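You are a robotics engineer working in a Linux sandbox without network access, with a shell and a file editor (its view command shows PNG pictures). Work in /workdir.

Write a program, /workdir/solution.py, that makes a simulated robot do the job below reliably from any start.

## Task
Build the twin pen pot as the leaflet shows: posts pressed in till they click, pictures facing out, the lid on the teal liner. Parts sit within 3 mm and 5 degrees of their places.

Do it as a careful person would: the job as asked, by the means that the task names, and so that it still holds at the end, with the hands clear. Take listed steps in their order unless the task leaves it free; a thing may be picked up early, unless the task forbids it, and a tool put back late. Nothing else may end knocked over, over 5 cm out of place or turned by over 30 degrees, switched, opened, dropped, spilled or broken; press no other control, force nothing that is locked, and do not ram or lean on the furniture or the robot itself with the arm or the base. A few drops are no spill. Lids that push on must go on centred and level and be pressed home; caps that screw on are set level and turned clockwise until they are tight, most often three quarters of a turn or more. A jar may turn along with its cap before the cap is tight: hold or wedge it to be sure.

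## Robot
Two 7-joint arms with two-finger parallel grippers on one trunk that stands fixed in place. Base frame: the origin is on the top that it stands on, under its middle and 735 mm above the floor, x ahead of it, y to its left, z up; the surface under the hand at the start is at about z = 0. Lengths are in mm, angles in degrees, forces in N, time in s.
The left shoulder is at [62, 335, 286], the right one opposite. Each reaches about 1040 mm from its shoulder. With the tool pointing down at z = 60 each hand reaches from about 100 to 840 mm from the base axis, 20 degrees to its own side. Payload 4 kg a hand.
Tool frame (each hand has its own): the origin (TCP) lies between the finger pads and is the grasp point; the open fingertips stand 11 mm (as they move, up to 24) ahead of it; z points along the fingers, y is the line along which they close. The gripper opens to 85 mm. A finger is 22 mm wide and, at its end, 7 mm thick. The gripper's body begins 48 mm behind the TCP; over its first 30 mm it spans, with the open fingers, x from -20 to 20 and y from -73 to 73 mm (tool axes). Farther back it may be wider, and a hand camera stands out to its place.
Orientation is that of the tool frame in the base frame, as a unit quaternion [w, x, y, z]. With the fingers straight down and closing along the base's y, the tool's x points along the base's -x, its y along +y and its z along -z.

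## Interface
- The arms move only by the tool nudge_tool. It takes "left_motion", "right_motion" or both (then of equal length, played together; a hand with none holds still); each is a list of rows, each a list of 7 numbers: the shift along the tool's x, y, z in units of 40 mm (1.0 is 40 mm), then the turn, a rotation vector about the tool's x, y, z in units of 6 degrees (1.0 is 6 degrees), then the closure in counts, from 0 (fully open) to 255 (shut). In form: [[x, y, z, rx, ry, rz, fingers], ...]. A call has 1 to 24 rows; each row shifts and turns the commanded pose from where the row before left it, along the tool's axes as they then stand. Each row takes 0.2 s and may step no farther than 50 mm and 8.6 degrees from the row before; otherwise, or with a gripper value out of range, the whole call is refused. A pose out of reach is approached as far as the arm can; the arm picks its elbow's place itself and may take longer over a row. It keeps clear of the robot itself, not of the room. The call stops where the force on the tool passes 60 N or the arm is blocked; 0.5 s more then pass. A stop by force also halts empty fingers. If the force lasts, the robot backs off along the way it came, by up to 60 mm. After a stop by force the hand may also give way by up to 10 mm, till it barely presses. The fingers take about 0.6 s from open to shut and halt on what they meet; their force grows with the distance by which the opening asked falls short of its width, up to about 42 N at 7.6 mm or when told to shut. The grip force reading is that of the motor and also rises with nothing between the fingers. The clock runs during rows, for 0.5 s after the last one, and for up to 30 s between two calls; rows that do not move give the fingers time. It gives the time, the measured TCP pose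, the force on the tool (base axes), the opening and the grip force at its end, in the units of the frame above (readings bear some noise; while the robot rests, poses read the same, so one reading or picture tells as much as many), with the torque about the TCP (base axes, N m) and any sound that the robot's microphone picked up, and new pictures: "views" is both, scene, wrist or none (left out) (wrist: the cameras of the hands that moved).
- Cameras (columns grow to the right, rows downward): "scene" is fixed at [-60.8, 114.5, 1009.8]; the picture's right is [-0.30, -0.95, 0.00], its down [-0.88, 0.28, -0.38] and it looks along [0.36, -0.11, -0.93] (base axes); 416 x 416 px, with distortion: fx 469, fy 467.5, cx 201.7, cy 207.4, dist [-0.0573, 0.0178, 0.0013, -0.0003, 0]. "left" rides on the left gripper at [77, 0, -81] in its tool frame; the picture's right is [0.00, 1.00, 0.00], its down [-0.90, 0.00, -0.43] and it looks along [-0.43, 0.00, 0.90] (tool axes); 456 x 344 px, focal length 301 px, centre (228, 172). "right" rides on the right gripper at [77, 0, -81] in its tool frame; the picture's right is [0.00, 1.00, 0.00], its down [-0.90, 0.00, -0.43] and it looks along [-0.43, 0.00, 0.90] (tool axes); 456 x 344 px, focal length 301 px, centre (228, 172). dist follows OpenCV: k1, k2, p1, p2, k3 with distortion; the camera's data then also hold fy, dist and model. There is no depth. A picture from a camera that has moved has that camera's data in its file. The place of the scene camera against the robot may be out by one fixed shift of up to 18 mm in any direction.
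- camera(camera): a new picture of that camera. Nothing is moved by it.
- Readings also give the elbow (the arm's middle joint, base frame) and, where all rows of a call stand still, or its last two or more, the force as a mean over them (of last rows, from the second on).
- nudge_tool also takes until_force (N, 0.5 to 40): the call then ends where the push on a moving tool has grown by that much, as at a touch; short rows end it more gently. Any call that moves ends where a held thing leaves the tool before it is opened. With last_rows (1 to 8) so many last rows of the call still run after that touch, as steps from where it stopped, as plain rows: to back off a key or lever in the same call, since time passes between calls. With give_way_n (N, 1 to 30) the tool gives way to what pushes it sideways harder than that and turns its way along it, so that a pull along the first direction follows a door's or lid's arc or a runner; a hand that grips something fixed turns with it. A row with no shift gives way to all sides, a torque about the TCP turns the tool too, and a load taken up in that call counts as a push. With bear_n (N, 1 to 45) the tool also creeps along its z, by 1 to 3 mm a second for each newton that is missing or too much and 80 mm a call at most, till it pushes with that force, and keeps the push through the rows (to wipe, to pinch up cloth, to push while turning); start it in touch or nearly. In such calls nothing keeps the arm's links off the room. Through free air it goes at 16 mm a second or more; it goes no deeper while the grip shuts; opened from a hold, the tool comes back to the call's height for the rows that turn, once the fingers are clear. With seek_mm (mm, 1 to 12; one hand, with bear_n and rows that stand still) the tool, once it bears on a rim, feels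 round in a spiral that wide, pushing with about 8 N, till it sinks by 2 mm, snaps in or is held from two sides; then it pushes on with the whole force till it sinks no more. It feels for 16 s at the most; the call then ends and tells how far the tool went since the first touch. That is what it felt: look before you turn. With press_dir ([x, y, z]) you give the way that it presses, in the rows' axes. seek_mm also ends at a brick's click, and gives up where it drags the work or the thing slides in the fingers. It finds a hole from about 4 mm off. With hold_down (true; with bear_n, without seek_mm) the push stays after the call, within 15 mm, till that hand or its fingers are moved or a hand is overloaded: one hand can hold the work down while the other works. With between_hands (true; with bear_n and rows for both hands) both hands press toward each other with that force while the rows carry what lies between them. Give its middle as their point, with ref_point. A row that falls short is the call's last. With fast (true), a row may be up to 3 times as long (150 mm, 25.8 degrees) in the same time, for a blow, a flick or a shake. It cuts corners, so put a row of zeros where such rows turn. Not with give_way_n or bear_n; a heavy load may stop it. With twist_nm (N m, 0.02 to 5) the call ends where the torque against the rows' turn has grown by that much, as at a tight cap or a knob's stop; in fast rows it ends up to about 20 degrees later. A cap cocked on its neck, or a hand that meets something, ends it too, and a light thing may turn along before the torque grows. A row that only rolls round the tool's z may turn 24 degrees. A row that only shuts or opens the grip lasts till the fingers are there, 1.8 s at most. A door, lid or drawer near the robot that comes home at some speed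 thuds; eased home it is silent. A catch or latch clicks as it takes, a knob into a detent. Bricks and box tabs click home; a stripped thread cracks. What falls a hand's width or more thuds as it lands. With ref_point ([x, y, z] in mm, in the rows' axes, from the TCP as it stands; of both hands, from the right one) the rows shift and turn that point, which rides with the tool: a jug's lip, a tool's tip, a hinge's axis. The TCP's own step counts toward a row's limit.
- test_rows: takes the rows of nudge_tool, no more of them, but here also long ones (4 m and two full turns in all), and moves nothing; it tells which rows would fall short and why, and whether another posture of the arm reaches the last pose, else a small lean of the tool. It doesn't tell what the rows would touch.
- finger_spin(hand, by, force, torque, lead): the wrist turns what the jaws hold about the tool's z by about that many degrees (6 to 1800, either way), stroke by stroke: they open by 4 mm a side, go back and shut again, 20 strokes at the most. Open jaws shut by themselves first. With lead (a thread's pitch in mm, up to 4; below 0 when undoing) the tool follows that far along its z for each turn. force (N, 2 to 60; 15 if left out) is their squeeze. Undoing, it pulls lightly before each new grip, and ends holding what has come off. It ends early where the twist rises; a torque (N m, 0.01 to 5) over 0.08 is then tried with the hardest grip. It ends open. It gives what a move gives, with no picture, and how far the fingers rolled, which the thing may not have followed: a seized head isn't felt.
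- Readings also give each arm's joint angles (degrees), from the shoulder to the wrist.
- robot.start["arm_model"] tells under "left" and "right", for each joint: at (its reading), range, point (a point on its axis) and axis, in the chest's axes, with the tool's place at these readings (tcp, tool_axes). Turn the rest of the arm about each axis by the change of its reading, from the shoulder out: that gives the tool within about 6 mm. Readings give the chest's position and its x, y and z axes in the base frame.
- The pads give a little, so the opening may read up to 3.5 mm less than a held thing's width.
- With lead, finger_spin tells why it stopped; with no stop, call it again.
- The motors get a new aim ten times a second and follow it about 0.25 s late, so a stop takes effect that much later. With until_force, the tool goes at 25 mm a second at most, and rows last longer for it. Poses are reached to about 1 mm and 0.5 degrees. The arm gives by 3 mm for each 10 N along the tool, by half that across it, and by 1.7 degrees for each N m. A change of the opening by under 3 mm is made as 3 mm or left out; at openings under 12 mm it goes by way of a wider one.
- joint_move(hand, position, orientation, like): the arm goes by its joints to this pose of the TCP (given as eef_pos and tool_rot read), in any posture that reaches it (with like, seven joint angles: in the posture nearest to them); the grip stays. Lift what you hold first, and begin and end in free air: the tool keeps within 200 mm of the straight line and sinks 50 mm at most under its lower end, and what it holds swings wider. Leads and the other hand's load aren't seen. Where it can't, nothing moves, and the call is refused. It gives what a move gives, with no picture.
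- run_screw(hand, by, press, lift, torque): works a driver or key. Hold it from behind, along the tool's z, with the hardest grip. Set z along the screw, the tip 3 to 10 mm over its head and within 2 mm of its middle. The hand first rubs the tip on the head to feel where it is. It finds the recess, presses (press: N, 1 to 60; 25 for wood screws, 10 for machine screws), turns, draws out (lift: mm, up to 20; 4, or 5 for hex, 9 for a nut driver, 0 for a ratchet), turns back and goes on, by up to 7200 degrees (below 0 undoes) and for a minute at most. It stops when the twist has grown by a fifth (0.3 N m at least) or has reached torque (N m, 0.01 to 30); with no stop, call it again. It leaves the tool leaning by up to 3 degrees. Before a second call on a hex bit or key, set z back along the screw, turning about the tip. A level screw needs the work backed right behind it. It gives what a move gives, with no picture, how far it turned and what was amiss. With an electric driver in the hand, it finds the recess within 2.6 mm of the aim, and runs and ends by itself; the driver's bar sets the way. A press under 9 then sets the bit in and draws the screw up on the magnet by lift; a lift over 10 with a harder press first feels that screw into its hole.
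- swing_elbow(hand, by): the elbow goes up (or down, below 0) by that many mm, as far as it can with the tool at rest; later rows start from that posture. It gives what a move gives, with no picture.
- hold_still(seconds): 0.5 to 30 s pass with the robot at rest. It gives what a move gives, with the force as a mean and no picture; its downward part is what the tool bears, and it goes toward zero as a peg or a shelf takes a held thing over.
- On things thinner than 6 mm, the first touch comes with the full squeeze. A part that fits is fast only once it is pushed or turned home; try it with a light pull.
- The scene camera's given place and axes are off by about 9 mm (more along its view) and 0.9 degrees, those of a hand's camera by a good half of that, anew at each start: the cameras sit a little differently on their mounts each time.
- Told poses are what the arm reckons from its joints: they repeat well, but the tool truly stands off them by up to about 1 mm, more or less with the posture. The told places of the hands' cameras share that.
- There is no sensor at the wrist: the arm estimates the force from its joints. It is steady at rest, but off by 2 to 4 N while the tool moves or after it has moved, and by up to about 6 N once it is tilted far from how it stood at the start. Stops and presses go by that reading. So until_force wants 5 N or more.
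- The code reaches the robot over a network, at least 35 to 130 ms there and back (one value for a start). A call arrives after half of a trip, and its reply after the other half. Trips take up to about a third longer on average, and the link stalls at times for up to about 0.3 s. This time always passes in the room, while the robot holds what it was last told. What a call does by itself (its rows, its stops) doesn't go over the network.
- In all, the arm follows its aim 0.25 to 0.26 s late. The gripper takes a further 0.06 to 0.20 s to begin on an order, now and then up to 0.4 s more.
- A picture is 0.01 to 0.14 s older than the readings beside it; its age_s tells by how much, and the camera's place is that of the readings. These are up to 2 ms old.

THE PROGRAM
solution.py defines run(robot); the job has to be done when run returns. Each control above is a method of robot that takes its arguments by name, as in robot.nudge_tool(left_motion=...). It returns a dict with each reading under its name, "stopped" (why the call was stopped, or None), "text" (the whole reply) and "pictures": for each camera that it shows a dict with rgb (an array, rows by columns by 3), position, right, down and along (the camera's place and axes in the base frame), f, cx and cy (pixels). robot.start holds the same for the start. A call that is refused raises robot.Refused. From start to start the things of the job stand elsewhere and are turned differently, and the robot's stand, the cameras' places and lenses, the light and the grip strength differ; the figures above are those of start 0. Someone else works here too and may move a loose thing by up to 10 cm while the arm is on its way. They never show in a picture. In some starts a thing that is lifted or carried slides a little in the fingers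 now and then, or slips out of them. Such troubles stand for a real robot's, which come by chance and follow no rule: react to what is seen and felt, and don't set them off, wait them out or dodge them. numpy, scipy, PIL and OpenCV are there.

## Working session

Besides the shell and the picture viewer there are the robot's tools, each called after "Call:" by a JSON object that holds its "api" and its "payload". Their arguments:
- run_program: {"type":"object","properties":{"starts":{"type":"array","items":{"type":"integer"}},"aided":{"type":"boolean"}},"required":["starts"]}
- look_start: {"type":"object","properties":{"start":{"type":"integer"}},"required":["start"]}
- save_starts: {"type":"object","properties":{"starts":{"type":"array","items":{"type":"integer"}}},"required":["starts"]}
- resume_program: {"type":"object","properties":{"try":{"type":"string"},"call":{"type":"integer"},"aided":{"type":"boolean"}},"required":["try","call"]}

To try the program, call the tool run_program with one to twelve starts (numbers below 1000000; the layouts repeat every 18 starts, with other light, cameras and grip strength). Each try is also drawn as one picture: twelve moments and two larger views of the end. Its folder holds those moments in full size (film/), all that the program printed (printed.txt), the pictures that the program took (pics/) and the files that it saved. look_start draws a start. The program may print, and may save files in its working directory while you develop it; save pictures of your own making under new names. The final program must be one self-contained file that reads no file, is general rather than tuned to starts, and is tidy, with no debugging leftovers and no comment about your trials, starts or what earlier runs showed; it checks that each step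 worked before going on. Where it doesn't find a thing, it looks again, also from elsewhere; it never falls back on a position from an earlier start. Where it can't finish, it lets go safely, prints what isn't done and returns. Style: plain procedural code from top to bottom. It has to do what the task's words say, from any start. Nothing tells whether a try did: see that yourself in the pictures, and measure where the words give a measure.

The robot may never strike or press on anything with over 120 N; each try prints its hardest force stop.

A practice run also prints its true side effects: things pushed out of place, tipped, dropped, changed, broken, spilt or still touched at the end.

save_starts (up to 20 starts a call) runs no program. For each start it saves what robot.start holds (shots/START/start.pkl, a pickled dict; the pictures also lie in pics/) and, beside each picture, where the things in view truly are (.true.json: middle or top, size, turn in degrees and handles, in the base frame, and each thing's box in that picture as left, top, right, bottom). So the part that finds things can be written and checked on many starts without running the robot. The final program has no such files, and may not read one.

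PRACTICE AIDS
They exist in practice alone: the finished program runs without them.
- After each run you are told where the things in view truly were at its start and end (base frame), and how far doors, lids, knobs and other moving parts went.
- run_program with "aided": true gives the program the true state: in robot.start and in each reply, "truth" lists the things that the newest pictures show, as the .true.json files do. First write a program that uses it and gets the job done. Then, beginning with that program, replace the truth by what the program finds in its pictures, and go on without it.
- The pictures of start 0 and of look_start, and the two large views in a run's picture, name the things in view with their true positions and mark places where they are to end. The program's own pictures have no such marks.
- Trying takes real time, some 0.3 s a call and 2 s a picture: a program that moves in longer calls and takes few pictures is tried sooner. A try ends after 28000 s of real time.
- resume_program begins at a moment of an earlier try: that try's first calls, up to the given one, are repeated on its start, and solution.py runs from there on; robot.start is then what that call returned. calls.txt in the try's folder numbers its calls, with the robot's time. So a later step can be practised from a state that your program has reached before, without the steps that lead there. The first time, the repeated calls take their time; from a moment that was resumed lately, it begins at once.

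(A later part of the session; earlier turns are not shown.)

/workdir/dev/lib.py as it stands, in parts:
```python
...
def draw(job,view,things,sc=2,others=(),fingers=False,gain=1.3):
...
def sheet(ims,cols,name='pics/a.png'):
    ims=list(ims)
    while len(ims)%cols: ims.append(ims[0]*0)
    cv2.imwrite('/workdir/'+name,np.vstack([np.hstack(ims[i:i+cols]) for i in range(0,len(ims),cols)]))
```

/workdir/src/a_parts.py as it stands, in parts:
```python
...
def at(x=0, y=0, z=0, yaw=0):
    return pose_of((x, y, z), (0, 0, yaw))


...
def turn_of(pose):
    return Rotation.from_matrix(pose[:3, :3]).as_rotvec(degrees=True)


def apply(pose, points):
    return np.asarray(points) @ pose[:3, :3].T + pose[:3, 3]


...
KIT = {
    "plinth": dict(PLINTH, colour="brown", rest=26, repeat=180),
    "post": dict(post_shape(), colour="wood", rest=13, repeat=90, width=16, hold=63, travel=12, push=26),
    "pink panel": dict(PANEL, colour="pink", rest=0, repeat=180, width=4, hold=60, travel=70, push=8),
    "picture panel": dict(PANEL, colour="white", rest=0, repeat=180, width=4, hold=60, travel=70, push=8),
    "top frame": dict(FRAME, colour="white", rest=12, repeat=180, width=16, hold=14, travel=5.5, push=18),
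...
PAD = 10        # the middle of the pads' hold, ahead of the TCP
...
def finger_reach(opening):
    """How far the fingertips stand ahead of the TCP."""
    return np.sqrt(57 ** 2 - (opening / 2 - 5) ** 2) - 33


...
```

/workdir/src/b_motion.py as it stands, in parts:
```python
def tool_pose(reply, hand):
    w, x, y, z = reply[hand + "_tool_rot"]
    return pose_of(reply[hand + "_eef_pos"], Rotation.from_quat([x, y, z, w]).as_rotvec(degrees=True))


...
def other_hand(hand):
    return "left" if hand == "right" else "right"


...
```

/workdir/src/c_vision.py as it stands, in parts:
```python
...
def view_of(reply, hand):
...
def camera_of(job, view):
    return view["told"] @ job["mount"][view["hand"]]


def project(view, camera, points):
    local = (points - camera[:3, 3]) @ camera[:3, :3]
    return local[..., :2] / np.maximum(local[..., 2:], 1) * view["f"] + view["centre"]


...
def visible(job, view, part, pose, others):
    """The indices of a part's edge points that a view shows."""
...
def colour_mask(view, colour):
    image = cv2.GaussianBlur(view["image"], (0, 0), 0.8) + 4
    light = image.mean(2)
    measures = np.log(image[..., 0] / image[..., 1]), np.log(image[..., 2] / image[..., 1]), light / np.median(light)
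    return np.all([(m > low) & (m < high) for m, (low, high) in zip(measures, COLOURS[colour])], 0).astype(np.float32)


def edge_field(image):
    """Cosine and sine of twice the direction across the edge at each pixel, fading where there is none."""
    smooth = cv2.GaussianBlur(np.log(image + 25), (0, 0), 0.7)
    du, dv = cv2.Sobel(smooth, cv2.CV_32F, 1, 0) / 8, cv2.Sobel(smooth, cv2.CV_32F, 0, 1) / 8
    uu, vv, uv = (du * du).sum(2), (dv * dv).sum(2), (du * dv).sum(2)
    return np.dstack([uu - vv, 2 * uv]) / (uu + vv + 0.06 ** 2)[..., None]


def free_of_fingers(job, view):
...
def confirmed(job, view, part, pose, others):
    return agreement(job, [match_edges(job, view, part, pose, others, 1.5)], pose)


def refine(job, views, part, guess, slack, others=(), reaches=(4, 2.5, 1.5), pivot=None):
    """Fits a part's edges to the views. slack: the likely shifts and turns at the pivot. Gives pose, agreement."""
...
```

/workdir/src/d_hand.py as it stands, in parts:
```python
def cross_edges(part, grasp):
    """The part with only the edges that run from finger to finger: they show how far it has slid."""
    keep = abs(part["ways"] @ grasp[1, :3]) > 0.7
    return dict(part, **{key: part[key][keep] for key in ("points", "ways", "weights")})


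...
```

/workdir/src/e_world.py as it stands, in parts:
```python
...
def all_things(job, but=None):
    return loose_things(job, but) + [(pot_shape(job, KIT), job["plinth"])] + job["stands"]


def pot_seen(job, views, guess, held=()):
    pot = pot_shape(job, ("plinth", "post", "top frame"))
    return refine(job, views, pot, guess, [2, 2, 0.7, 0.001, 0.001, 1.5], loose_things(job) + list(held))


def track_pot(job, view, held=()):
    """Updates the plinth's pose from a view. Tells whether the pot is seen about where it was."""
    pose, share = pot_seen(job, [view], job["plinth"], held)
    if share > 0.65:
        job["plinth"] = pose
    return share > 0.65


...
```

```bash
cd /workdir && cat mk.sh && for f in dev/wrap.py dev/lib.py dev/ed.py dev/hands.py dev/rig_views.py dev/state.py dev/brief.py dev/trueslide.py; do echo "#### $f"; cat $f; done; ls dev runs
```

```text
#!/bin/bash
# mk.sh [final | extra.py]
cd /workdir; cat src/*.py > solution.py
if [ "$1" != final ]; then cat dev/wrap.py $1 >> solution.py; fi
python3 -c "import runpy; runpy.run_path('solution.py')" && wc -l solution.py
#### dev/wrap.py


# ======== practice wrapper ========
import pickle as _pk, types as _ty, time as _tm, traceback as _tb, copy as _cp
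_LOG = []; _J = {}; _CALLS = []
def _fmt(v):
    if isinstance(v, np.ndarray) and v.shape == (4, 4):
        return '[' + ' '.join('%.2f' % x for x in v[:3, 3]) + '|' + ' '.join('%.1f' % x for x in Rotation.from_matrix(v[:3, :3]).as_euler('xyz', degrees=True)) + ']'
    if isinstance(v, (float, np.floating)): return '%.2f' % v
        if 'grasp' in v and 'kind' in v: return '<%s %s G%s%s>' % (v['kind'], v['hand'], _fmt(DOWN @ v['grasp']), ' home' + _fmt(v['home']) if 'home' in v else '')
        if 'image' in v: return 'v%s' % v.get('n')
        return v.get('colour', '') if 'points' in v else ''
    if isinstance(v, (list, tuple)): return '(' + ','.join(_fmt(x) for x in v[:8]) + ')'
    return str(v)
def _state():
    j = _J['job']
    return _cp.deepcopy({k: v for k, v in j.items() if k not in ('robot', 'reply', 'views')})
def _trace(name, nargs, depth=[0]):
    f = globals().get(name)
    if f is None: return
    def g(*a, **k):
        if a and isinstance(a[0], dict) and 'mount' in a[0]: _J['job'] = a[0]
        if name == 'fit_part': print('== call', len(_LOG), 't', a[0]['reply']['time'], a[1], _fmt(a[2]))
        if name in ('fit_part', 'measure', 'sight', 'in_place'):
            _CALLS.append((name, len(_LOG), _state(), [x['n'] if isinstance(x, dict) and 'image' in x else {q: w for q, w in x.items() if q not in ('part', 'view')} if isinstance(x, dict) else x for x in a[1:]]))
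        depth[0] += 1
        if name in ('grasp_seen', 'find_stray', 'spot_plinth'): _J['quiet'] = True
        try: r = f(*a, **k)
        finally: depth[0] -= 1
        if name in ('grasp_seen', 'find_stray', 'spot_plinth'): _J['quiet'] = False
        if name == 'refine' and _J.get('quiet'): return r
        print(' ' * depth[0] + '#%d' % len(_LOG), name, *[_fmt(x) for x in a[1:1 + nargs]], '->', _fmt(r), flush=True)
        return r
    globals()[name] = g
for _n, _k in dict(fit_part=1, grasp_seen=0, spot_plinth=0, find_stray=1, calibrate=1, refine=2, plan_grasp=0, take=1, measure=2, lower_in=0, push_through=0, press=2, shows_picture=1, sight=2, short_of_home=0, carry=0, insert=0, in_place=2, recover=1, hand_over=1, find_pot=0, press_post=0, side_check=1, find_fallen=1, pick_up=0, slid=0, stand_back=0).items(): _trace(_n, _k)
_view_of = view_of
def view_of(reply, hand): return dict(_view_of(reply, hand), n=len(_LOG))
_run = run
def run(robot):
    rec = _ty.SimpleNamespace(start=robot.start, Refused=robot.Refused)
    def wrap(name):
        def call(**k):
            r = getattr(robot, name)(**k); _LOG.append((name, k, r))
            extra = [l[:90] for l in r['text'].split('\n') if not l.startswith(('left', 'right', 'chest', 'time', 'truth', 'pictures'))]
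            h = 'left' if 'left_motion' in k or k.get('hand') == 'left' else 'right'
            if extra and 'time' in r: print('      !', len(_LOG), r['time'], h, r[h + '_eef_pos'], 'F', r[h + '_contact_force'], 'w', r[h + '_gripper_width'], extra)
            return r
        return call
    for n in ('nudge_tool', 'camera', 'joint_move', 'test_rows', 'hold_still', 'swing_elbow'): setattr(rec, n, wrap(n))
    t0 = _tm.time()
    try:
        globals().get('_custom', _run)(rec)
        if len(_J['job']['built']) < 17:
            rec.hold_still(seconds=1); rec.camera(camera='scene'); rec.camera(camera='left'); rec.camera(camera='right')
    except Exception: _tb.print_exc()
    _pk.dump(dict(start=robot.start, log=_LOG, calls=_CALLS, job=_state()), open('log.pkl', 'wb'))
    print(' ' * 2400)
    print('END built', len(_J['job']['built']), 'real %.0f s cpu %.0f' % (_tm.time() - t0, _tm.process_time()), {h: _fmt(m) for h, m in _J['job']['mount'].items()})
#### dev/lib.py
import glob,pickle,time
for _f in sorted(glob.glob('/workdir/src/*.py')): exec(compile(open(_f).read(),_f,'exec'))
np.set_printoptions(precision=2,suppress=True,linewidth=170)
def old_view(p,hand='right'):
    r=dict(p['reply']); r['pictures']={hand:p}; return view_of(r,hand)
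def fmt(T): return '['+' '.join('%.2f'%x for x in T[:3,3])+' | '+' '.join('%.1f'%x for x in Rotation.from_matrix(T[:3,:3]).as_euler('xyz',degrees=True))+']'
def draw(job,view,things,sc=2,others=(),fingers=False,gain=1.3):
    im=cv2.resize(np.clip(view['image'][:,:,::-1]*gain,0,255).astype(np.uint8),None,fx=sc,fy=sc,interpolation=cv2.INTER_CUBIC)
    for i,(k,T) in enumerate(things):
        keep=visible(job,view,k,T,list(others)+things[:i]+things[i+1:])
        for u in project(view,camera_of(job,view),apply(T,k['points'][keep])):
            x,y=((u+.5)*sc).astype(int); im[y,x]=(0,255,0)
    if fingers:
        m=cv2.resize(free_of_fingers(job,view),None,fx=sc,fy=sc).astype(np.uint8)
        cv2.drawContours(im,cv2.findContours(m,cv2.RETR_LIST,cv2.CHAIN_APPROX_NONE)[0],-1,(0,0,255),1)
    return im
def sheet(ims,cols,name='pics/a.png'):
    ims=list(ims)
    while len(ims)%cols: ims.append(ims[0]*0)
    cv2.imwrite('/workdir/'+name,np.vstack([np.hstack(ims[i:i+cols]) for i in range(0,len(ims),cols)]))
#### dev/ed.py
import re,glob
def rep(old,new,count=1):
    hits=[f for f in glob.glob('/workdir/src/*.py') if old in open(f).read()]
    assert len(hits)==1,(hits,old)
    s=open(hits[0]).read(); assert s.count(old)==count,(s.count(old),old)
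    open(hits[0],'w').write(s.replace(old,new))
def fun(name,new):
    """replace whole top-level function"""
    for f in glob.glob('/workdir/src/*.py'):
        s=open(f).read()
        m=re.search(r'^def '+name+r'\(.*?(?=^\S|\Z)',s,re.S|re.M)
        if m:
            open(f,'w').write(s[:m.start()]+(new.strip('\n')+'\n\n\n' if new.strip() else '')+s[m.end():]); return
    raise KeyError(name)
#### dev/hands.py
exec(open('/workdir/dev/lib.py').read())
def samples(runs):
    for run in runs:
        D=pickle.load(open(f'/workdir/runs/{run}/log.pkl','rb')); log=D['log']; k=0
        for name,n,st,a in D['calls']:
            if name=='fit_part': k=0
            if name!='measure': continue
            k+=1
            if k>2: continue
            load=a[0]; yield run,n,k,st,view_of(log[n-1][2],load['hand']),load
RUNS=['012_start%d'%i for i in (2,3,4,5,6,7)]
#### dev/rig_views.py

# rig: builds up to a step, then lets parts go on the way and records views of them
def _custom(robot):
    seed = int(robot.start['pictures']['left']['rgb'].sum()) % 100000
    rng = np.random.default_rng(seed)
    first = int(rng.choice([0, 1, 2, 3, 4, 6, 7, 8, 9, 10, 11, 13, 13, 13, 13]))
    def build(job):
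        for hand in SIDE: unwind(job, hand)
        take_stock(job, get_bearings(job), dict(STEPS)); note_stands(job)
        for kind, place in STEPS[:first]: fit_part(job, kind, place)
        picks = [first] + [int(i) for i in rng.permutation([i for i in (5, 8, 12, 13, 14, 15, 16) if i > first])[:4]]
        for i in picks:
            kind, place = STEPS[i]
            load = take(job, kind, place)
            if not load: continue
            hand, part = load['hand'], load['part']
            move(job, hand, [at(z=16) @ job['aim'][hand]], 6)
            goals = over_top(job, hand, job['plinth'] @ load['place'] @ inv(load['grasp']), max(np.ptp(part['bounds'][:, 2]) + 12, 50))[:2]
            path = [p for a, b in zip([job['aim'][hand]] + goals, goals) for p in line(job, hand, a, b, 42)]
            cut = rng.integers(2, len(path))
            rows = [np.r_[s[:3, 3] / 40, turn_of(s) / 6, 255 if k < cut else closure_for(part['width'] + 12)].tolist() for k, s in enumerate(inv(a) @ b for a, b in zip([job['aim'][hand]] + path, path))]
            for k in range(0, len(rows), 24): job['reply'] = robot.nudge_tool(**{hand + '_motion': rows[k:k + 24]})
            job['aim'][hand] = path[-1]
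            spot = np.r_[path[min(cut + 2, len(path) - 1)][:2, 3], job['mat']]
            views = views_around(job, hand, spot, 380)
            name = {'post': 'grooved post', 'top frame': 'white top frame', 'lid': 'liner lid'}.get(kind, kind)
            known = [apply(p, part['bounds'].mean(0)) for p in job['loose'][kind] + [job['plinth'] @ p for k, p in job['built'] if k == kind]] + _J.setdefault('fell', [])
            T = [t for v in views for t in _LOG[v['n'] - 1][2]['truth'] if t['name'] == name and all(norm(t['centre'] - k) > 5 for k in known)]
            if T:
                views += views_around(job, hand, np.array(T[0]['centre']), 260); _J['fell'].append(np.array(T[0]['centre']))
            print('DROP', kind, T[:1])
            _CALLS.append(('drop', len(_LOG), _state(), [kind, hand, spot, [v['n'] for v in views], T[:1]]))
    globals()['build'] = build
    _run(robot)
#### dev/state.py
"""state.py run call out.py body.py : embeds the job state logged nearest before that call"""
import sys,pickle,base64,zlib
run,call,body=sys.argv[1],int(sys.argv[2]),sys.argv[3]
D=pickle.load(open(f'/workdir/runs/{run}/log.pkl','rb'))
c=[c for c in D['calls'] if c[1]<=call][-1]
print('state from',c[0],c[1],file=sys.stderr)
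print('_S=_pk.loads(__import__("zlib").decompress(__import__("base64").b64decode(%r)))'%base64.b64encode(zlib.compress(pickle.dumps(c))).decode())
print('''def _job(robot):
    job=dict(_S[2],robot=robot,reply=robot.start); _J['job']=job
    return job
''')
print(open(body).read())
#### dev/brief.py
import sys,re
for run in sys.argv[1:]:
    print('#####',run); out=''
    for l in open(f'/workdir/runs/{run}/printed.txt'):
        if l.startswith('=='):
            print(out); p=l.split(); out=f'{p[2]} t{float(p[4]):.0f} {p[5]}:'
        m=re.search(r'(lower_in|push_through|sight|take|in_place|recover|hand_over|find_pot|tamp|carry|insert|find_fallen).* -> (.*)',l)
        if m:
            if m[1] in('lower_in','push_through'): out+=' %s%s'%(m[1][0],m[2])
            elif m[2].strip() in('None','False'): out+=' %s:NO'%m[1]
            elif m[1] in ('tamp','recover','hand_over','find_pot','find_fallen'): out+=' '+m[1].upper()
            elif m[1]=='take': out+=' '+('L' if 'left' in m[2] else 'R')
        if '!' in l[:8]:
            for h in re.findall(r"heard: ([^']*)",l): out+=' <%s>'%h
            if 'left the tool' in l: out+=' <LEFT#%s>'%l.split()[1]
            elif 'stopped' in l and 'as much as' not in l: out+=' <STOP#%s>'%l.split()[1]
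        if l.startswith(('Not','NOT','Traceback')): out+=' | '+l.strip()
    print(out)
#### dev/trueslide.py
exec(open('/workdir/dev/lib.py').read())
import sys
NAME={'post':'grooved post','top frame':'white top frame','lid':'liner lid'}
for run in sys.argv[1:]:
    D=pickle.load(open(f'runs/{run}/log.pkl','rb')); log=D['log']; G0=None; rows=[]; show=False
    C=[c for c in D['calls'] if c[0] in('fit_part','measure')]+[('fit_part',0,0,0)]
    for j,(name,n,st,a) in enumerate(C):
        if name=='fit_part':
            if show: print(run,kind); print('\n'.join(rows))
            G0=None; rows=[]; show=False; continue
        load=a[0]; r=log[n-1][2]; h=load['hand']; kind=load['kind']; part=KIT[kind]
        if G0 is None: G0=load['grasp']
        tool=tool_pose(r,h); mid=part['bounds'].mean(0); c=apply(tool@G0,mid)
        T=[t for t in r['truth'] if t['name']==NAME.get(kind,kind)]
        if not T: continue
        t=min(T,key=lambda t:norm(t['centre']-c)); e=(t['centre']-c)@tool[:3,:3]
        if norm(e)>40: continue
        rows.append(f"   {n} true {e} tilt {t['tilt']} prior {apply(load['grasp'],mid)-apply(G0,mid)}")
        show|=bool(norm(e)>2.7 or t['tilt']>1)
dev:
D0.pkl
base.py
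brief.py
cal0.py
ed.py
geo.py
hands.py
lib.py
m1.py
m2.py
mont.py
phys.py
rig_views.py
slides.py
state.py
t1.py
t2.py
t_slide.py
trueslide.py
wrap.py

runs:
002_start16
004_start0
005_start0
006_start1
007_start1
008_start0
009_start1
010_start1
011_start1
012_start2
012_start3
012_start4
012_start5
012_start6
012_start7
013_start10
013_start11
013_start12
013_start13
013_start14
013_start15
013_start16
013_start7
013_start8
013_start9
```

View /workdir/start0/pics/000_scene.png

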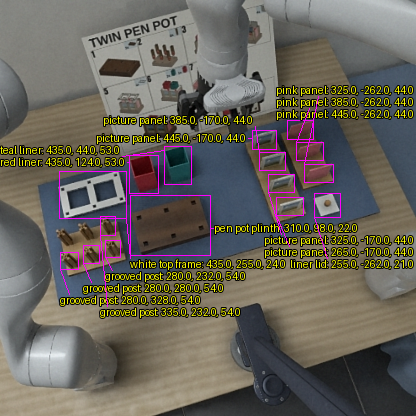

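```bash
cd /workdir && nproc && free -g | head -2 && python3 dev/trueslide.py $(ls runs | grep -E '^01[23]') 2>&1 | head -150
```

```text
2
               total        used        free      shared  buff/cache   available
Mem:               3           0           3           0           0           3
012_start7 pink panel
   139 true [-0.55 -0.18 13.49] tilt 0 prior [0. 0. 0.]
   141 true [ 0.04 -1.42 14.08] tilt 0 prior [-0.11 -0.13  0.  ]
   147 true [-1.26 -1.12 11.78] tilt 0 prior [-0.47 -0.37 -0.01]
   154 true [-1.16 -0.41 11.69] tilt 1 prior [-0.61 -0.2  -0.14]
   155 true [-0.67 -0.42 10.99] tilt 0 prior [ 0.11  0.44 -0.1 ]
   156 true [-0.27 -0.61 11.38] tilt 0 prior [ 0.73  0.1  -0.07]
   157 true [-0.98 -0.89 10.89] tilt 0 prior [1.38 0.44 0.05]
   164 true [-0.97  0.02  8.89] tilt 0 prior [0.68 0.36 0.03]
   165 true [-0.91 -0.68  8.79] tilt 0 prior [0.79 0.65 0.03]
   166 true [-0.88  0.12  8.49] tilt 0 prior [0.94 0.33 0.05]
   167 true [-0.81 -0.49  8.59] tilt 0 prior [1.61 0.44 0.08]
   174 true [-1.3  -0.23  8.79] tilt 0 prior [1.33 0.64 0.02]
   175 true [-1.2  -0.23  7.99] tilt 0 prior [1.11 0.6  0.05]
   176 true [-1.67  0.28  7.89] tilt 0 prior [1.33 0.59 0.12]
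   177 true [-1.25 -0.54  8.49] tilt 0 prior [1.71 0.67 0.13]
   184 true [-1.35 -0.52  7.39] tilt 0 prior [2.23 0.5  0.18]
   185 true [-1.87  0.38  7.09] tilt 0 prior [2.07 0.77 0.24]
   186 true [-1.46 -0.47  7.19] tilt 0 prior [1.81 0.63 0.24]
   187 true [-1.27  0.18  6.98] tilt 0 prior [1.7  0.83 0.21]
   194 true [-1.96 -0.16  7.19] tilt 1 prior [2.15 0.9  0.25]
   195 true [-1.6  -0.02  7.38] tilt 0 prior [1.93 0.47 0.27]
   196 true [-1.44  0.39  6.28] tilt 0 prior [2.11 0.57 0.25]
   197 true [-1.48 -0.31  6.79] tilt 0 prior [1.93 0.6  0.24]
   204 true [-0.95  0.28  5.98] tilt 0 prior [1.95 0.72 0.27]
   205 true [-1.76  0.13  5.78] tilt 0 prior [1.6  0.84 0.26]
   206 true [-1.39 -0.18  5.99] tilt 0 prior [1.71 0.53 0.26]
   207 true [-1.92 -0.35  6.28] tilt 0 prior [1.77 0.47 0.2 ]
   214 true [-1.11 -0.21  4.98] tilt 0 prior [1.34 0.16 0.19]
   215 true [-1.45 -0.32  4.79] tilt 0 prior [1.29 0.34 0.18]
   216 true [-1.81 -0.35  4.58] tilt 0 prior [1.5  0.24 0.22]
   217 true [-1.21 -0.14  4.99] tilt 0 prior [1.52 0.12 0.3 ]
   224 true [-1.19 -0.59  5.28] tilt 0 prior [1.22 0.33 0.3 ]
   225 true [-1.05  0.29  5.19] tilt 0 prior [0.9  0.36 0.31]
   226 true [-1.27 -0.04  5.18] tilt 1 prior [0.3  0.62 0.28]
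013_start11 picture panel
   173 true [ 0.26 -0.1   6.17] tilt 0 prior [0. 0. 0.]
   176 true [0.35 0.27 5.17] tilt 0 prior [ 0.5  -0.67  4.85]
013_start14 pink panel
   127 true [ 0.59 -0.04  6.29] tilt 1 prior [0. 0. 0.]
   130 true [0.54 0.01 6.4 ] tilt 1 prior [-0.19 -0.58  3.62]
   132 true [0.29 0.39 5.92] tilt 3 prior [ 0.92 -0.88  5.01]
013_start9 post
   40 true [-0.09 -0.45  2.63] tilt 0 prior [0. 0. 0.]
   42 true [ 0.1  -0.15  3.33] tilt 0 prior [-1.53  0.32  4.31]
   43 true [ 0.44 -0.49  2.93] tilt 1 prior [-1.49  0.41  4.23]
```

```bash
cd /workdir && cat > dev/mkmeas.py <<'EOF'
"""collects measure calls of runs into dev/meas/RUN.pkl"""
exec(open('/workdir/dev/lib.py').read())
import sys,os
os.makedirs('dev/meas',exist_ok=True)
NAME={'post':'grooved post','top frame':'white top frame','lid':'liner lid'}
def slim(v): return dict(v,image=v['image'].astype(np.uint8))
for run in sys.argv[1:]:
    D=pickle.load(open(f'runs/{run}/log.pkl','rb')); log=D['log']; out=[]
    for name,n,st,a in D['calls']:
        if name=='fit_part': G0=None;k=0
        if name!='measure': continue
        k+=1
        load=a[0]; r=log[n-1][2]; h=load['hand']; kind=load['kind']; part=KIT[kind]
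        if G0 is None: G0=load['grasp']
        if k>3: continue
        tool=tool_pose(r,h); mid=part['bounds'].mean(0); c=apply(tool@G0,mid)
        views=[slim(view_of(r,h))]; truth=list(r.get('truth',[]))
        o=other_hand(h)
        if 'panel' in kind and n<len(log) and o in log[n][2].get('pictures',{}):
            views.append(slim(view_of(log[n][2],o))); truth+=log[n][2].get('truth',[])
        T=[t for t in truth if t['name']==NAME.get(kind,kind)]
        if not T: continue
        t=min(T,key=lambda t:norm(t['centre']-c)); e=(t['centre']-c)@tool[:3,:3]
        if norm(e)>40: continue
        out.append(dict(run=run,n=n,k=k,st=st,load=load,G0=G0,views=views,true=e,tilt=t['tilt']))
    pickle.dump(out,open(f'dev/meas/{run}.pkl','wb')); print(run,len(out),sum(len(o['views'])>1 for o in out))
EOF
python3 dev/mkmeas.py $(ls runs | grep -E '^01[23]'); du -sh dev/meas runs
```

```text
012_start2 33 0
012_start3 36 0
012_start4 12 0
012_start5 32 0
012_start6 32 0
012_start7 18 0
013_start10 17 7
013_start11 27 12
013_start12 10 0
013_start13 11 2
013_start14 17 7
013_start15 6 0
013_start16 13 2
013_start7 6 0
013_start8 6 0
013_start9 20 9
166M	dev/meas
1.3G	runs
```

```bash
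cd /workdir && cat > dev/meas.py <<'EOF'
exec(open('/workdir/dev/lib.py').read())
import os
def meas(runs=None,kinds=None,kmax=2):
    for f in sorted(os.listdir('/workdir/dev/meas')):
        if runs and not any(f.startswith(r) for r in runs): continue
        for s in pickle.load(open('/workdir/dev/meas/'+f,'rb')):
            if s['k']>kmax or kinds and not any(k in s['load']['kind'] for k in kinds): continue
            s['views']=[dict(v,image=v['image'].astype(np.float32)) for v in s['views']]
            job=s['st']; part=s['part']=KIT[s['load']['kind']]; v=s['views'][0]
            job.setdefault('stands',[])
            held=[(part,v['tool']@s['load']['grasp']),(dict(solids=v['fingers']),v['tool'])]
            if len(s['views'])>1:
                track_pot(job,v,held); w=s['views'][1]
                w['told']=job['plinth']@inv(pot_seen(job,[w],job['plinth'],held)[0])@w['told']
            s['others']=held[1:]
            yield s
EOF
cat > /tmp/v.py <<'EOF'
exec(open('/workdir/dev/meas.py').read())
ims=[]
for s in meas(['013_start11.','013_start14.'],['panel']):
    if s['n'] in (173,176,127,130) and s['true'][2]>3:
        for v in s['views']:
            P=s['views'][0]['tool']@at(z=s['true'][2])@s['G0']
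            im=draw(s['st'],v,[(s['part'],P)],2,s['others'])
            c=project(v,camera_of(s['st'],v),apply(P,(0,0,35)))*2
            ims.append(cv2.getRectSubPix(im,(240,330),tuple(c)))
sheet(ims,4)
EOF
python3 /tmp/v.py
```

```text
(no output)
```

View /workdir/pics/a.png

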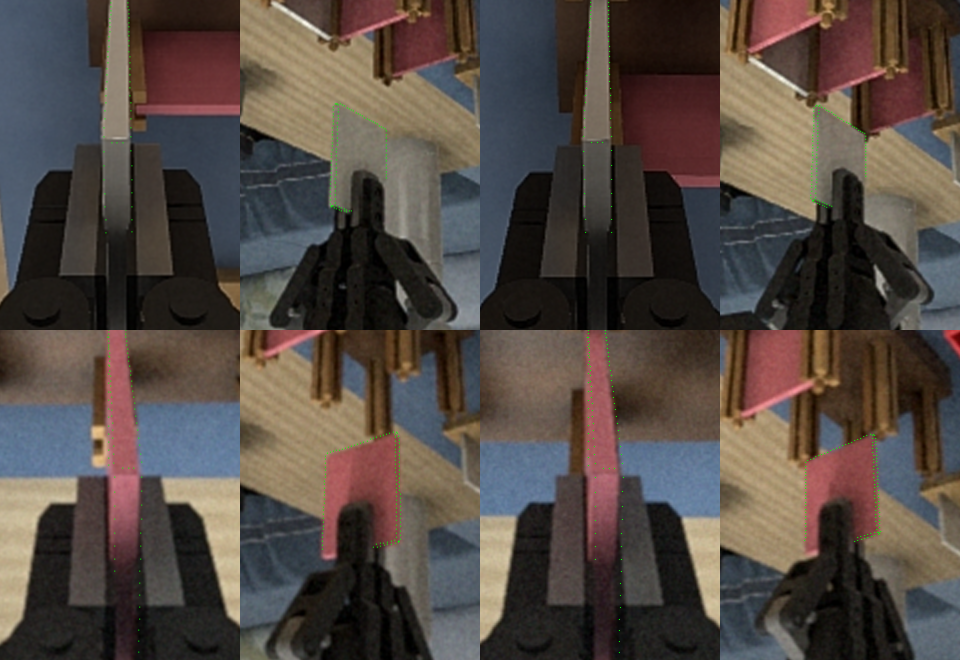

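```bash
cd /workdir && cat > /tmp/g.py <<'EOF'
exec(open('/workdir/dev/meas.py').read())
import sys
def level_edges(part, grasp):
    keep = abs(part["ways"] @ grasp[2, :3]) < 0.7
    return dict(part, **{key: part[key][keep] for key in ("points", "ways", "weights")})
def curve(job, views, part, grasp, others):
    tool=views[0]['tool']; pads=tool@at(z=PAD); out=[]
    for depth in np.arange(-2, finger_reach(part["width"]) - apply(grasp, part["bounds"])[:, 2].min(), 2):
        pose=refine(job,views,part,tool@at(z=depth)@grasp,[0.4,0.3,0.7,0.3,0.1,1],others,(3,1.5),pads)[0]
        slide=inv(pads)@pose@inv(grasp)@at(z=PAD)
        out.append([depth,slide[0,3],slide[2,3],turn_of(slide)[1]]+[confirmed(job,views[0],part,pose,others),confirmed(job,views[0],cross_edges(part,grasp),pose,others)]+([confirmed(job,views[1],part,pose,others),confirmed(job,views[1],level_edges(part,grasp),pose,others)] if views[1:] else [0,0]))
    return np.array(out)
R=[]
for s in meas(sys.argv[2:]):
    t=time.time(); c=curve(s['st'],s['views'],s['part'],s['G0'],s['others'])
    R.append(dict(run=s['run'],n=s['n'],k=s['k'],kind=s['load']['kind'],true=s['true'],c=c,nv=len(s['views']),t=time.time()-t))
pickle.dump(R,open(sys.argv[1],'wb'))
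EOF
export OMP_NUM_THREADS=1; (python3 /tmp/g.py /tmp/c12.pkl 012 &  python3 /tmp/g.py /tmp/c13.pkl 013; wait)
cat > /tmp/h.py <<'EOF'
import pickle,numpy as np
np.set_printoptions(precision=2,suppress=True,linewidth=170)
R=pickle.load(open('/tmp/c12.pkl','rb'))+pickle.load(open('/tmp/c13.pkl','rb'))
print(len(R),np.mean([r['t'] for r in R]))
for r in R:
    c=r['c']; m=c[:,4]+c[:,5]+c[:,6]+c[:,7]; b=m.argmax()
    if abs(c[b,2]-r['true'][2])>1.5 or r['true'][2]>1.8:
        print(r['run'],r['n'],r['k'],r['kind'],r['nv'],'true',r['true'],'est',c[b,1:4],'m',m)
EOF
python3 /tmp/h.py
```

```text
256 0.341253699734807
012_start2 109 1 pink panel 1 true [ 0.17 -0.16 -0.18] est [-0.41  2.06  0.  ] m [1.45 1.68 1.68 1.12 1.12 0.83 0.81 0.57 0.56 0.83 0.8 ]
012_start2 111 2 pink panel 1 true [ 0.23 -0.07 -0.39] est [-0.19  1.45 -0.07] m [1.47 1.63 1.66 0.95 1.11 1.22 1.4  1.04 1.1  0.87 0.82]
012_start2 185 2 picture panel 1 true [ 0.43 -0.07 -0.53] est [-0.09 10.72  0.02] m [1.4  1.4  1.36 1.12 1.22 0.76 1.45 1.05 1.2  1.07 0.85]
012_start3 125 1 pink panel 1 true [0.76 0.63 1.76] est [ 0.98 -2.44  0.01] m [1.44 1.41 1.29 1.4  1.14 0.83 0.6  0.77 0.61 0.87]
012_start3 127 2 pink panel 1 true [ 0.96 -0.11  1.75] est [-0.49  3.83 -0.07] m [1.24 1.27 1.38 1.39 1.15 0.87 1.33 0.89 0.73 1.15]
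012_start4 115 2 pink panel 1 true [ 0.63  0.42 -0.07] est [-0.59  1.7  -0.04] m [1.24 1.51 1.54 1.01 1.34 1.31 0.86 0.61 0.94 1.11]
012_start5 184 2 picture panel 1 true [ 2.52  0.45 -0.24] est [ 0.72  1.71 -0.05] m [0.76 0.75 1.67 1.28 0.91 0.8  1.12 0.95 0.92 0.91 0.55]
012_start6 141 2 pink panel 1 true [-0.3  -0.24 -0.64] est [ 0.49 14.58  0.04] m [1.26 0.95 0.99 1.35 1.35 1.19 0.92 0.81 1.4  1.37 1.37]
012_start6 156 2 picture panel 1 true [ 1.85  0.02 -1.09] est [ 0.06 15.43  0.02] m [1.24 1.07 1.02 1.09 1.04 0.95 0.92 1.02 1.17 1.35 1.35]
012_start6 171 2 picture panel 1 true [ 0.26 -0.45 -1.38] est [-0.15  0.14 -0.09] m [1.44 1.75 1.34 0.8  0.96 0.9  0.62 0.93 0.82 1.33 1.3 ]
012_start6 186 1 picture panel 1 true [ 0.83 -0.28 -0.98] est [ 0.34  0.95 -0.03] m [1.13 1.73 1.74 1.48 0.93 0.54 0.62 0.78 0.95 0.96 0.49]
012_start7 139 1 pink panel 1 true [-0.55 -0.18 13.49] est [-0.25 14.69  0.07] m [1.05 1.12 0.76 0.94 1.06 1.19 1.61 1.59 1.47 1.85 1.61]
012_start7 141 2 pink panel 1 true [ 0.04 -1.42 14.08] est [ 0.29 11.97  0.01] m [1.65 1.42 1.05 1.45 1.55 1.43 1.34 1.71 1.08 1.21 1.09]
013_start10 25 2 post 1 true [ 1.15  0.01 -1.58] est [-0.    0.37  0.05] m [0.88 1.88 1.05 0.99 0.92 0.95 0.62 0.65 0.74 0.75 0.31 0.62 0.39 0.4  0.46 0.24 0.5  0.46 0.39 0.34]
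013_start10 40 2 post 1 true [-0.64 -0.51 -2.24] est [-0.5  -0.27 -0.01] m [1.11 1.81 0.82 0.76 0.69 0.76 0.79 0.66 0.66 0.51 0.49 0.38 0.46 0.35 0.41 0.47 0.4  0.43]
013_start10 90 1 post 1 true [-0.91  0.29 -1.44] est [-0.68  0.46 -0.04] m [1.01 1.76 0.78 1.02 0.8  0.71 0.59 1.01 0.75 0.95 0.78 0.47 0.48 0.63 0.63 0.66 0.35 0.45 0.39]
013_start10 92 2 post 1 true [-0.87  0.16 -1.74] est [-0.48  0.05 -0.03] m [1.56 1.78 0.8  0.99 0.71 0.71 0.62 0.65 0.36 0.7  0.71 0.49 0.35 0.47 0.45 0.37 0.45 0.49 0.57]
013_start11 38 1 post 1 true [ 0.88  0.24 -1.11] est [-0.51  0.67  0.08] m [0.69 1.68 0.99 0.89 0.79 0.64 0.66 0.68 0.67 0.74 0.71 0.46 0.55 0.67 0.35 0.42 0.4  0.44 0.41 0.53]
013_start11 94 2 post 1 true [-0.65  0.74 -0.96] est [-0.68  0.59 -0.08] m [0.97 1.85 1.15 1.02 0.87 0.81 0.83 0.7  0.62 0.81 0.49 0.59 0.6  0.56 0.44 0.7  0.74 0.62 0.81 0.89]
013_start11 173 1 picture panel 2 true [ 0.26 -0.1   5.17] est [ 0.57  4.81 -0.09] m [1.76 1.73 3.46 3.49 3.45 2.39 1.87 1.96 1.42 1.94 1.97 1.69 1.77 1.79 1.86 1.79 1.47 1.5 ]
013_start11 176 2 picture panel 2 true [0.35 0.27 5.17] est [-0.22  5.86 -0.02] m [1.8  2.61 2.65 2.84 3.4  3.25 2.23 2.14 1.95 2.16 1.93 2.28 2.24 2.06 1.83 1.82 1.82 1.63]
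013_start12 25 2 post 1 true [-0.15  0.53 -1.85] est [-0.25 -0.03  0.1 ] m [1.04 1.79 1.07 1.08 0.87 0.87 0.9  0.67 0.82 0.52 0.45 0.6  0.58 0.53 0.56 0.5  0.41 0.46 0.59]
013_start12 42 2 post 1 true [ 0.18 -0.41 -1.1 ] est [-0.49  0.43  0.03] m [0.72 1.74 0.67 0.83 0.88 0.68 0.91 0.53 0.68 0.61 0.61 0.48 0.68 0.41 0.43 0.57 0.54 0.47 0.6 ]
013_start12 55 2 post 1 true [ 0.2  -0.05 -1.18] est [-0.31  0.36 -0.02] m [0.81 1.43 0.71 0.76 0.92 0.64 0.55 0.83 0.79 0.59 0.62 0.51 0.48 0.59 0.53 0.38 0.51 0.57 0.6  0.49]
013_start12 69 2 post 1 true [ 0.03 -0.28 -1.05] est [-0.5   0.59  0.05] m [0.63 1.54 0.6  0.9  0.9  0.64 0.61 0.77 0.53 0.67 0.64 0.51 0.46 0.49 0.4  0.32 0.36 0.54 0.51]
013_start14 108 2 pink panel 2 true [ 1.38 -0.16  0.28] est [ 0.37 -1.49  0.07] m [2.71 2.63 2.12 2.01 1.44 2.44 1.82 1.94 2.08 2.24 1.96 2.02 2.17 1.46 1.82 1.72 1.95 1.79]
013_start14 127 1 pink panel 2 true [ 0.59 -0.04  6.29] est [0.04 4.38 0.01] m [1.79 1.3  2.28 2.95 2.92 1.78 1.74 1.83 2.1  2.02 1.72 1.39 1.72 1.93 1.72 1.84 1.51 1.31]
013_start14 130 2 pink panel 2 true [0.54 0.01 6.4 ] est [ 0.05  4.68 -0.06] m [1.79 1.8  1.83 3.4  3.   2.21 2.15 2.18 2.17 2.31 2.   1.96 2.29 2.22 2.01 1.84 1.87 1.92]
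013_start8 40 2 post 1 true [-0.12  0.33 -0.65] est [-0.57  1.14 -0.04] m [0.91 1.65 1.72 1.02 1.11 1.04 0.68 0.61 0.57 0.66 0.46 0.47 0.47 0.46 0.51 0.48 0.42 0.46]
013_start9 40 1 post 1 true [-0.09 -0.45  2.63] est [-0.68  3.05  0.07] m [0.64 0.9  1.62 1.67 0.93 0.91 0.53 0.69 0.72 0.28 0.46 0.51 0.3  0.26 0.37 0.32 0.28 0.39 0.37 0.34]
013_start9 42 2 post 1 true [ 0.1  -0.15  3.33] est [-0.48  2.85  0.14] m [0.57 0.55 1.61 1.61 0.95 0.91 0.65 0.6  0.64 0.36 0.57 0.57 0.27 0.23 0.3  0.28 0.3  0.25 0.27 0.26]
```

```bash
cd /workdir && cat > dev/mkdrops.py <<'EOF'
exec(open('/workdir/dev/lib.py').read())
import sys,os
os.makedirs('dev/drops',exist_ok=True)
for run in sys.argv[1:]:
    D=pickle.load(open(f'runs/{run}/log.pkl','rb')); log=D['log']
    for name,n,st,a in D['calls']:
        if name!='drop': continue
        kind,hand,spot,ns,T=a
        views=[view_of(log[k-1][2],hand) for k in ns]
        views=[dict(v,image=v['image'].astype(np.uint8)) for v in views]
        far=[v for v in views if abs(norm(v['told'][:3,3]-spot)-382)<6 and norm(project(v,v['told'],spot)-v['centre']-(0,-30))<6]
        near=views[len(far):]
        pickle.dump(dict(run=run,n=n,st=st,kind=kind,hand=hand,spot=spot,far=far,near=near,T=T),open(f'dev/drops/{run}_{n:03d}.pkl','wb'))
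        print(run,n,kind,len(far),len(near),spot,[(t['centre'],t['yaw'],t['tilt']) for t in T])
EOF
python3 dev/mkdrops.py $(ls runs | grep -E '^013')
```

```text
013_start10 184 picture panel 5 4 [347.54 -85.93   7.95] [([362.0, -154.0, 23.0], -86.0, 90)]
013_start10 199 teal liner 5 4 [357.4   58.18   7.95] [([395.0, 60.0, 53.0], 25.0, 0)]
013_start10 215 top frame 5 4 [347.65 145.08   7.95] [([415.0, 218.0, 20.0], -87.0, 11)]
013_start10 232 picture panel 4 4 [341.91  66.28   7.95] [([345.0, 80.0, 62.0], -76.0, 90)]
013_start10 248 red liner 5 4 [309.65 130.64   7.95] [([314.0, 132.0, 79.0], -108.0, 0)]
013_start12 89 post 5 4 [344.09 160.44   8.31] [([310.0, 220.0, 66.0], -89.0, 0)]
013_start12 109 lid 4 5 [301.35   2.34   8.31] [([290.0, -71.0, 21.0], -89.0, 0)]
013_start12 124 teal liner 4 5 [420.61  45.96   8.31] [([383.0, -34.0, 32.0], 3.0, 90)]
013_start12 140 pink panel 5 4 [311.98  31.94   8.31] [([404.0, 58.0, 11.0], 176.0, 90)]
013_start13 132 pink panel 5 4 [ 318.88 -114.65    9.39] [([270.0, -92.0, 17.0], -45.0, 84)]
013_start13 148 teal liner 5 4 [356.96  57.56   9.39] [([481.0, 47.0, 32.0], -91.0, 90)]
013_start13 164 top frame 5 4 [397.32 208.19   9.39] [([434.0, 258.0, 24.0], -90.0, 0)]
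013_start13 182 picture panel 5 4 [367.81   7.04   9.39] [([359.0, -51.0, 11.0], 154.0, 90)]
013_start14 176 picture panel 5 5 [277.78 132.44   9.04] [([272.0, 217.0, 31.0], -27.0, 98)]
013_start14 192 top frame 5 4 [396.9  208.73   9.04] [([439.0, 257.0, 24.0], -90.0, 0)]
013_start14 210 picture panel 5 4 [371.63  -2.2    9.04] [([392.0, -3.0, 11.0], 148.0, 90)]
013_start14 226 lid 4 5 [ 271.33 -158.02    9.04] [([261.0, -237.0, 21.0], -92.0, 0)]
013_start14 241 red liner 5 4 [309.79 132.55   9.04] [([381.0, 117.0, 32.0], 0.0, 90)]
013_start15 64 post 5 5 [287.95 215.18   8.17] [([280.0, 232.0, 54.0], -87.0, 0)]
013_start15 79 pink panel 5 4 [311.25  33.46   8.17] [([321.0, 12.0, 41.0], 169.0, 23)]
013_start15 95 red liner 5 4 [310.9  129.65   8.17] [([334.0, 128.0, 79.0], -88.0, 0)]
013_start15 110 teal liner 5 4 [326.47  62.77   8.17] [([456.0, 51.0, 32.0], -101.0, 90)]
013_start15 125 top frame 4 4 [324.14 113.18   8.17] [([405.0, 176.0, 20.0], -85.0, 169)]
013_start16 149 pink panel 5 4 [334.95 -16.1    9.01] [([380.0, -65.0, 11.0], -52.0, 90)]
013_start16 164 top frame 4 4 [311.4   98.58   9.01] [([345.0, 122.0, 71.0], -83.0, 51)]
013_start16 180 pink panel 4 5 [ 438.89 -248.95    9.01] [([448.0, -262.0, 43.0], -90.0, 6)]
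013_start16 197 red liner 5 5 [311.18 130.85   9.01] [([310.0, 57.0, 114.0], -1.0, 90)]
013_start16 213 lid 4 5 [ 271.32 -159.65    9.01] [([257.0, -246.0, 21.0], -79.0, 0)]
013_start7 71 post 5 0 [295.01 151.18   8.96] []
013_start7 86 post 5 4 [280.72 259.06   8.96] [([223.0, 271.0, 20.0], -90.0, 100)]
013_start7 101 red liner 4 5 [309.76 127.97   8.96] [([115.0, 159.0, 23.0], 48.0, 90)]
013_start7 117 lid 4 5 [309.99  63.76   8.96] [([304.0, -14.0, 21.0], -90.0, 0)]
013_start7 131 teal liner 4 4 [309.99  63.68   8.96] [([406.0, 149.0, 43.0], -90.0, 78)]
013_start9 190 picture panel 5 4 [332.29 -51.64   9.75] [([355.0, -23.0, 36.0], -179.0, 90)]
013_start9 207 picture panel 5 4 [343.03  67.18   9.75] [([334.0, 55.0, 69.0], -156.0, 9)]
013_start9 223 red liner 5 4 [414.51 125.64   9.75] [([411.0, 103.0, 32.0], -33.0, 90)]
013_start9 244 lid 5 5 [ 258.89 -241.19    9.75] [([253.0, -261.0, 21.0], -99.0, 0)]
013_start9 259 top frame 4 4 [323.49 114.78   9.75] [([359.0, 195.0, 68.0], -100.0, 44)]
```

```bash
cd /workdir && cat > dev/drops.py <<'EOF'
exec(open('/workdir/dev/lib.py').read())
import os,sys
def drops(sel=None):
    for i,f in enumerate(sorted(os.listdir('/workdir/dev/drops'))):
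        s=pickle.load(open('/workdir/dev/drops/'+f,'rb')); s['i']=i
        if sel and not sel(s): continue
        for k in('far','near'): s[k]=[dict(v,image=v['image'].astype(np.float32)) for v in s[k]]
        yield s
EOF
cat > /tmp/fs.py <<'EOF'
def direction_bins(across):
    return np.round(np.arctan2(across[..., 1], across[..., 0]) * 12 / np.pi).astype(int) % 12

def strange_edges(job, view, colour):
    """For each of twelve directions, how far each pixel is from an edge of that colour that no known thing explains."""
    camera, things = camera_of(job, view), all_things(job)
    smooth = cv2.GaussianBlur(np.log(view["image"] + 25), (0, 0), 0.8)
    edges = cv2.Canny(((smooth - 3.2) * 100).astype(np.uint8), 14, 30, L2gradient=True) > 0
    edges &= cv2.dilate(colour_mask(view, colour), np.ones((5, 5))) * free_of_fingers(job, view) > 0
    field = edge_field(view["image"])
    angle = np.arctan2(-field[..., 1], -field[..., 0]) / 2
    known = np.zeros((12, *edges.shape), np.uint8)
    for part, pose in things:
        keep = visible(job, view, part, pose, things)
        pixels = project(view, camera, apply(pose, part["points"][keep]))
        along = project(view, camera, apply(pose, (part["points"] + part["ways"])[keep])) - pixels
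        u, v = np.round(pixels).astype(int).T
        known[direction_bins(along), v, u] = 1
    maps = []
    for k in range(12):
        explained = cv2.dilate(known[np.arange(k - 2, k + 3) % 12].max(0), np.ones((5, 5)))
        mine = edges & (np.cos(2 * angle - k * np.pi / 6) > 0.8) & (explained == 0)
        maps.append(cv2.distanceTransform((~mine).astype(np.uint8), cv2.DIST_L2, 3))
    return np.array(maps)
EOF
cat > /tmp/v.py <<'EOF'
exec(open('/workdir/dev/drops.py').read()); exec(open('/tmp/fs.py').read())
ims=[]
for s in drops(lambda s:s['i'] in (0,29,24)):
    v=s['far'][1]; t=time.time(); m=strange_edges(s['st'],v,KIT[s['kind']]['colour']); print(s['kind'],time.time()-t)
    im=np.clip(v['image'][:,:,::-1]*1.2,0,255).astype(np.uint8); ims.append(im.copy()); im[m.min(0)==0]=(0,255,0); ims.append(im)
sheet(ims[::2]+ims[1::2],3)
EOF
python3 /tmp/v.py
```

```text
picture panel 0.06615948677062988
top frame 0.07829570770263672
post 0.05646777153015137
```

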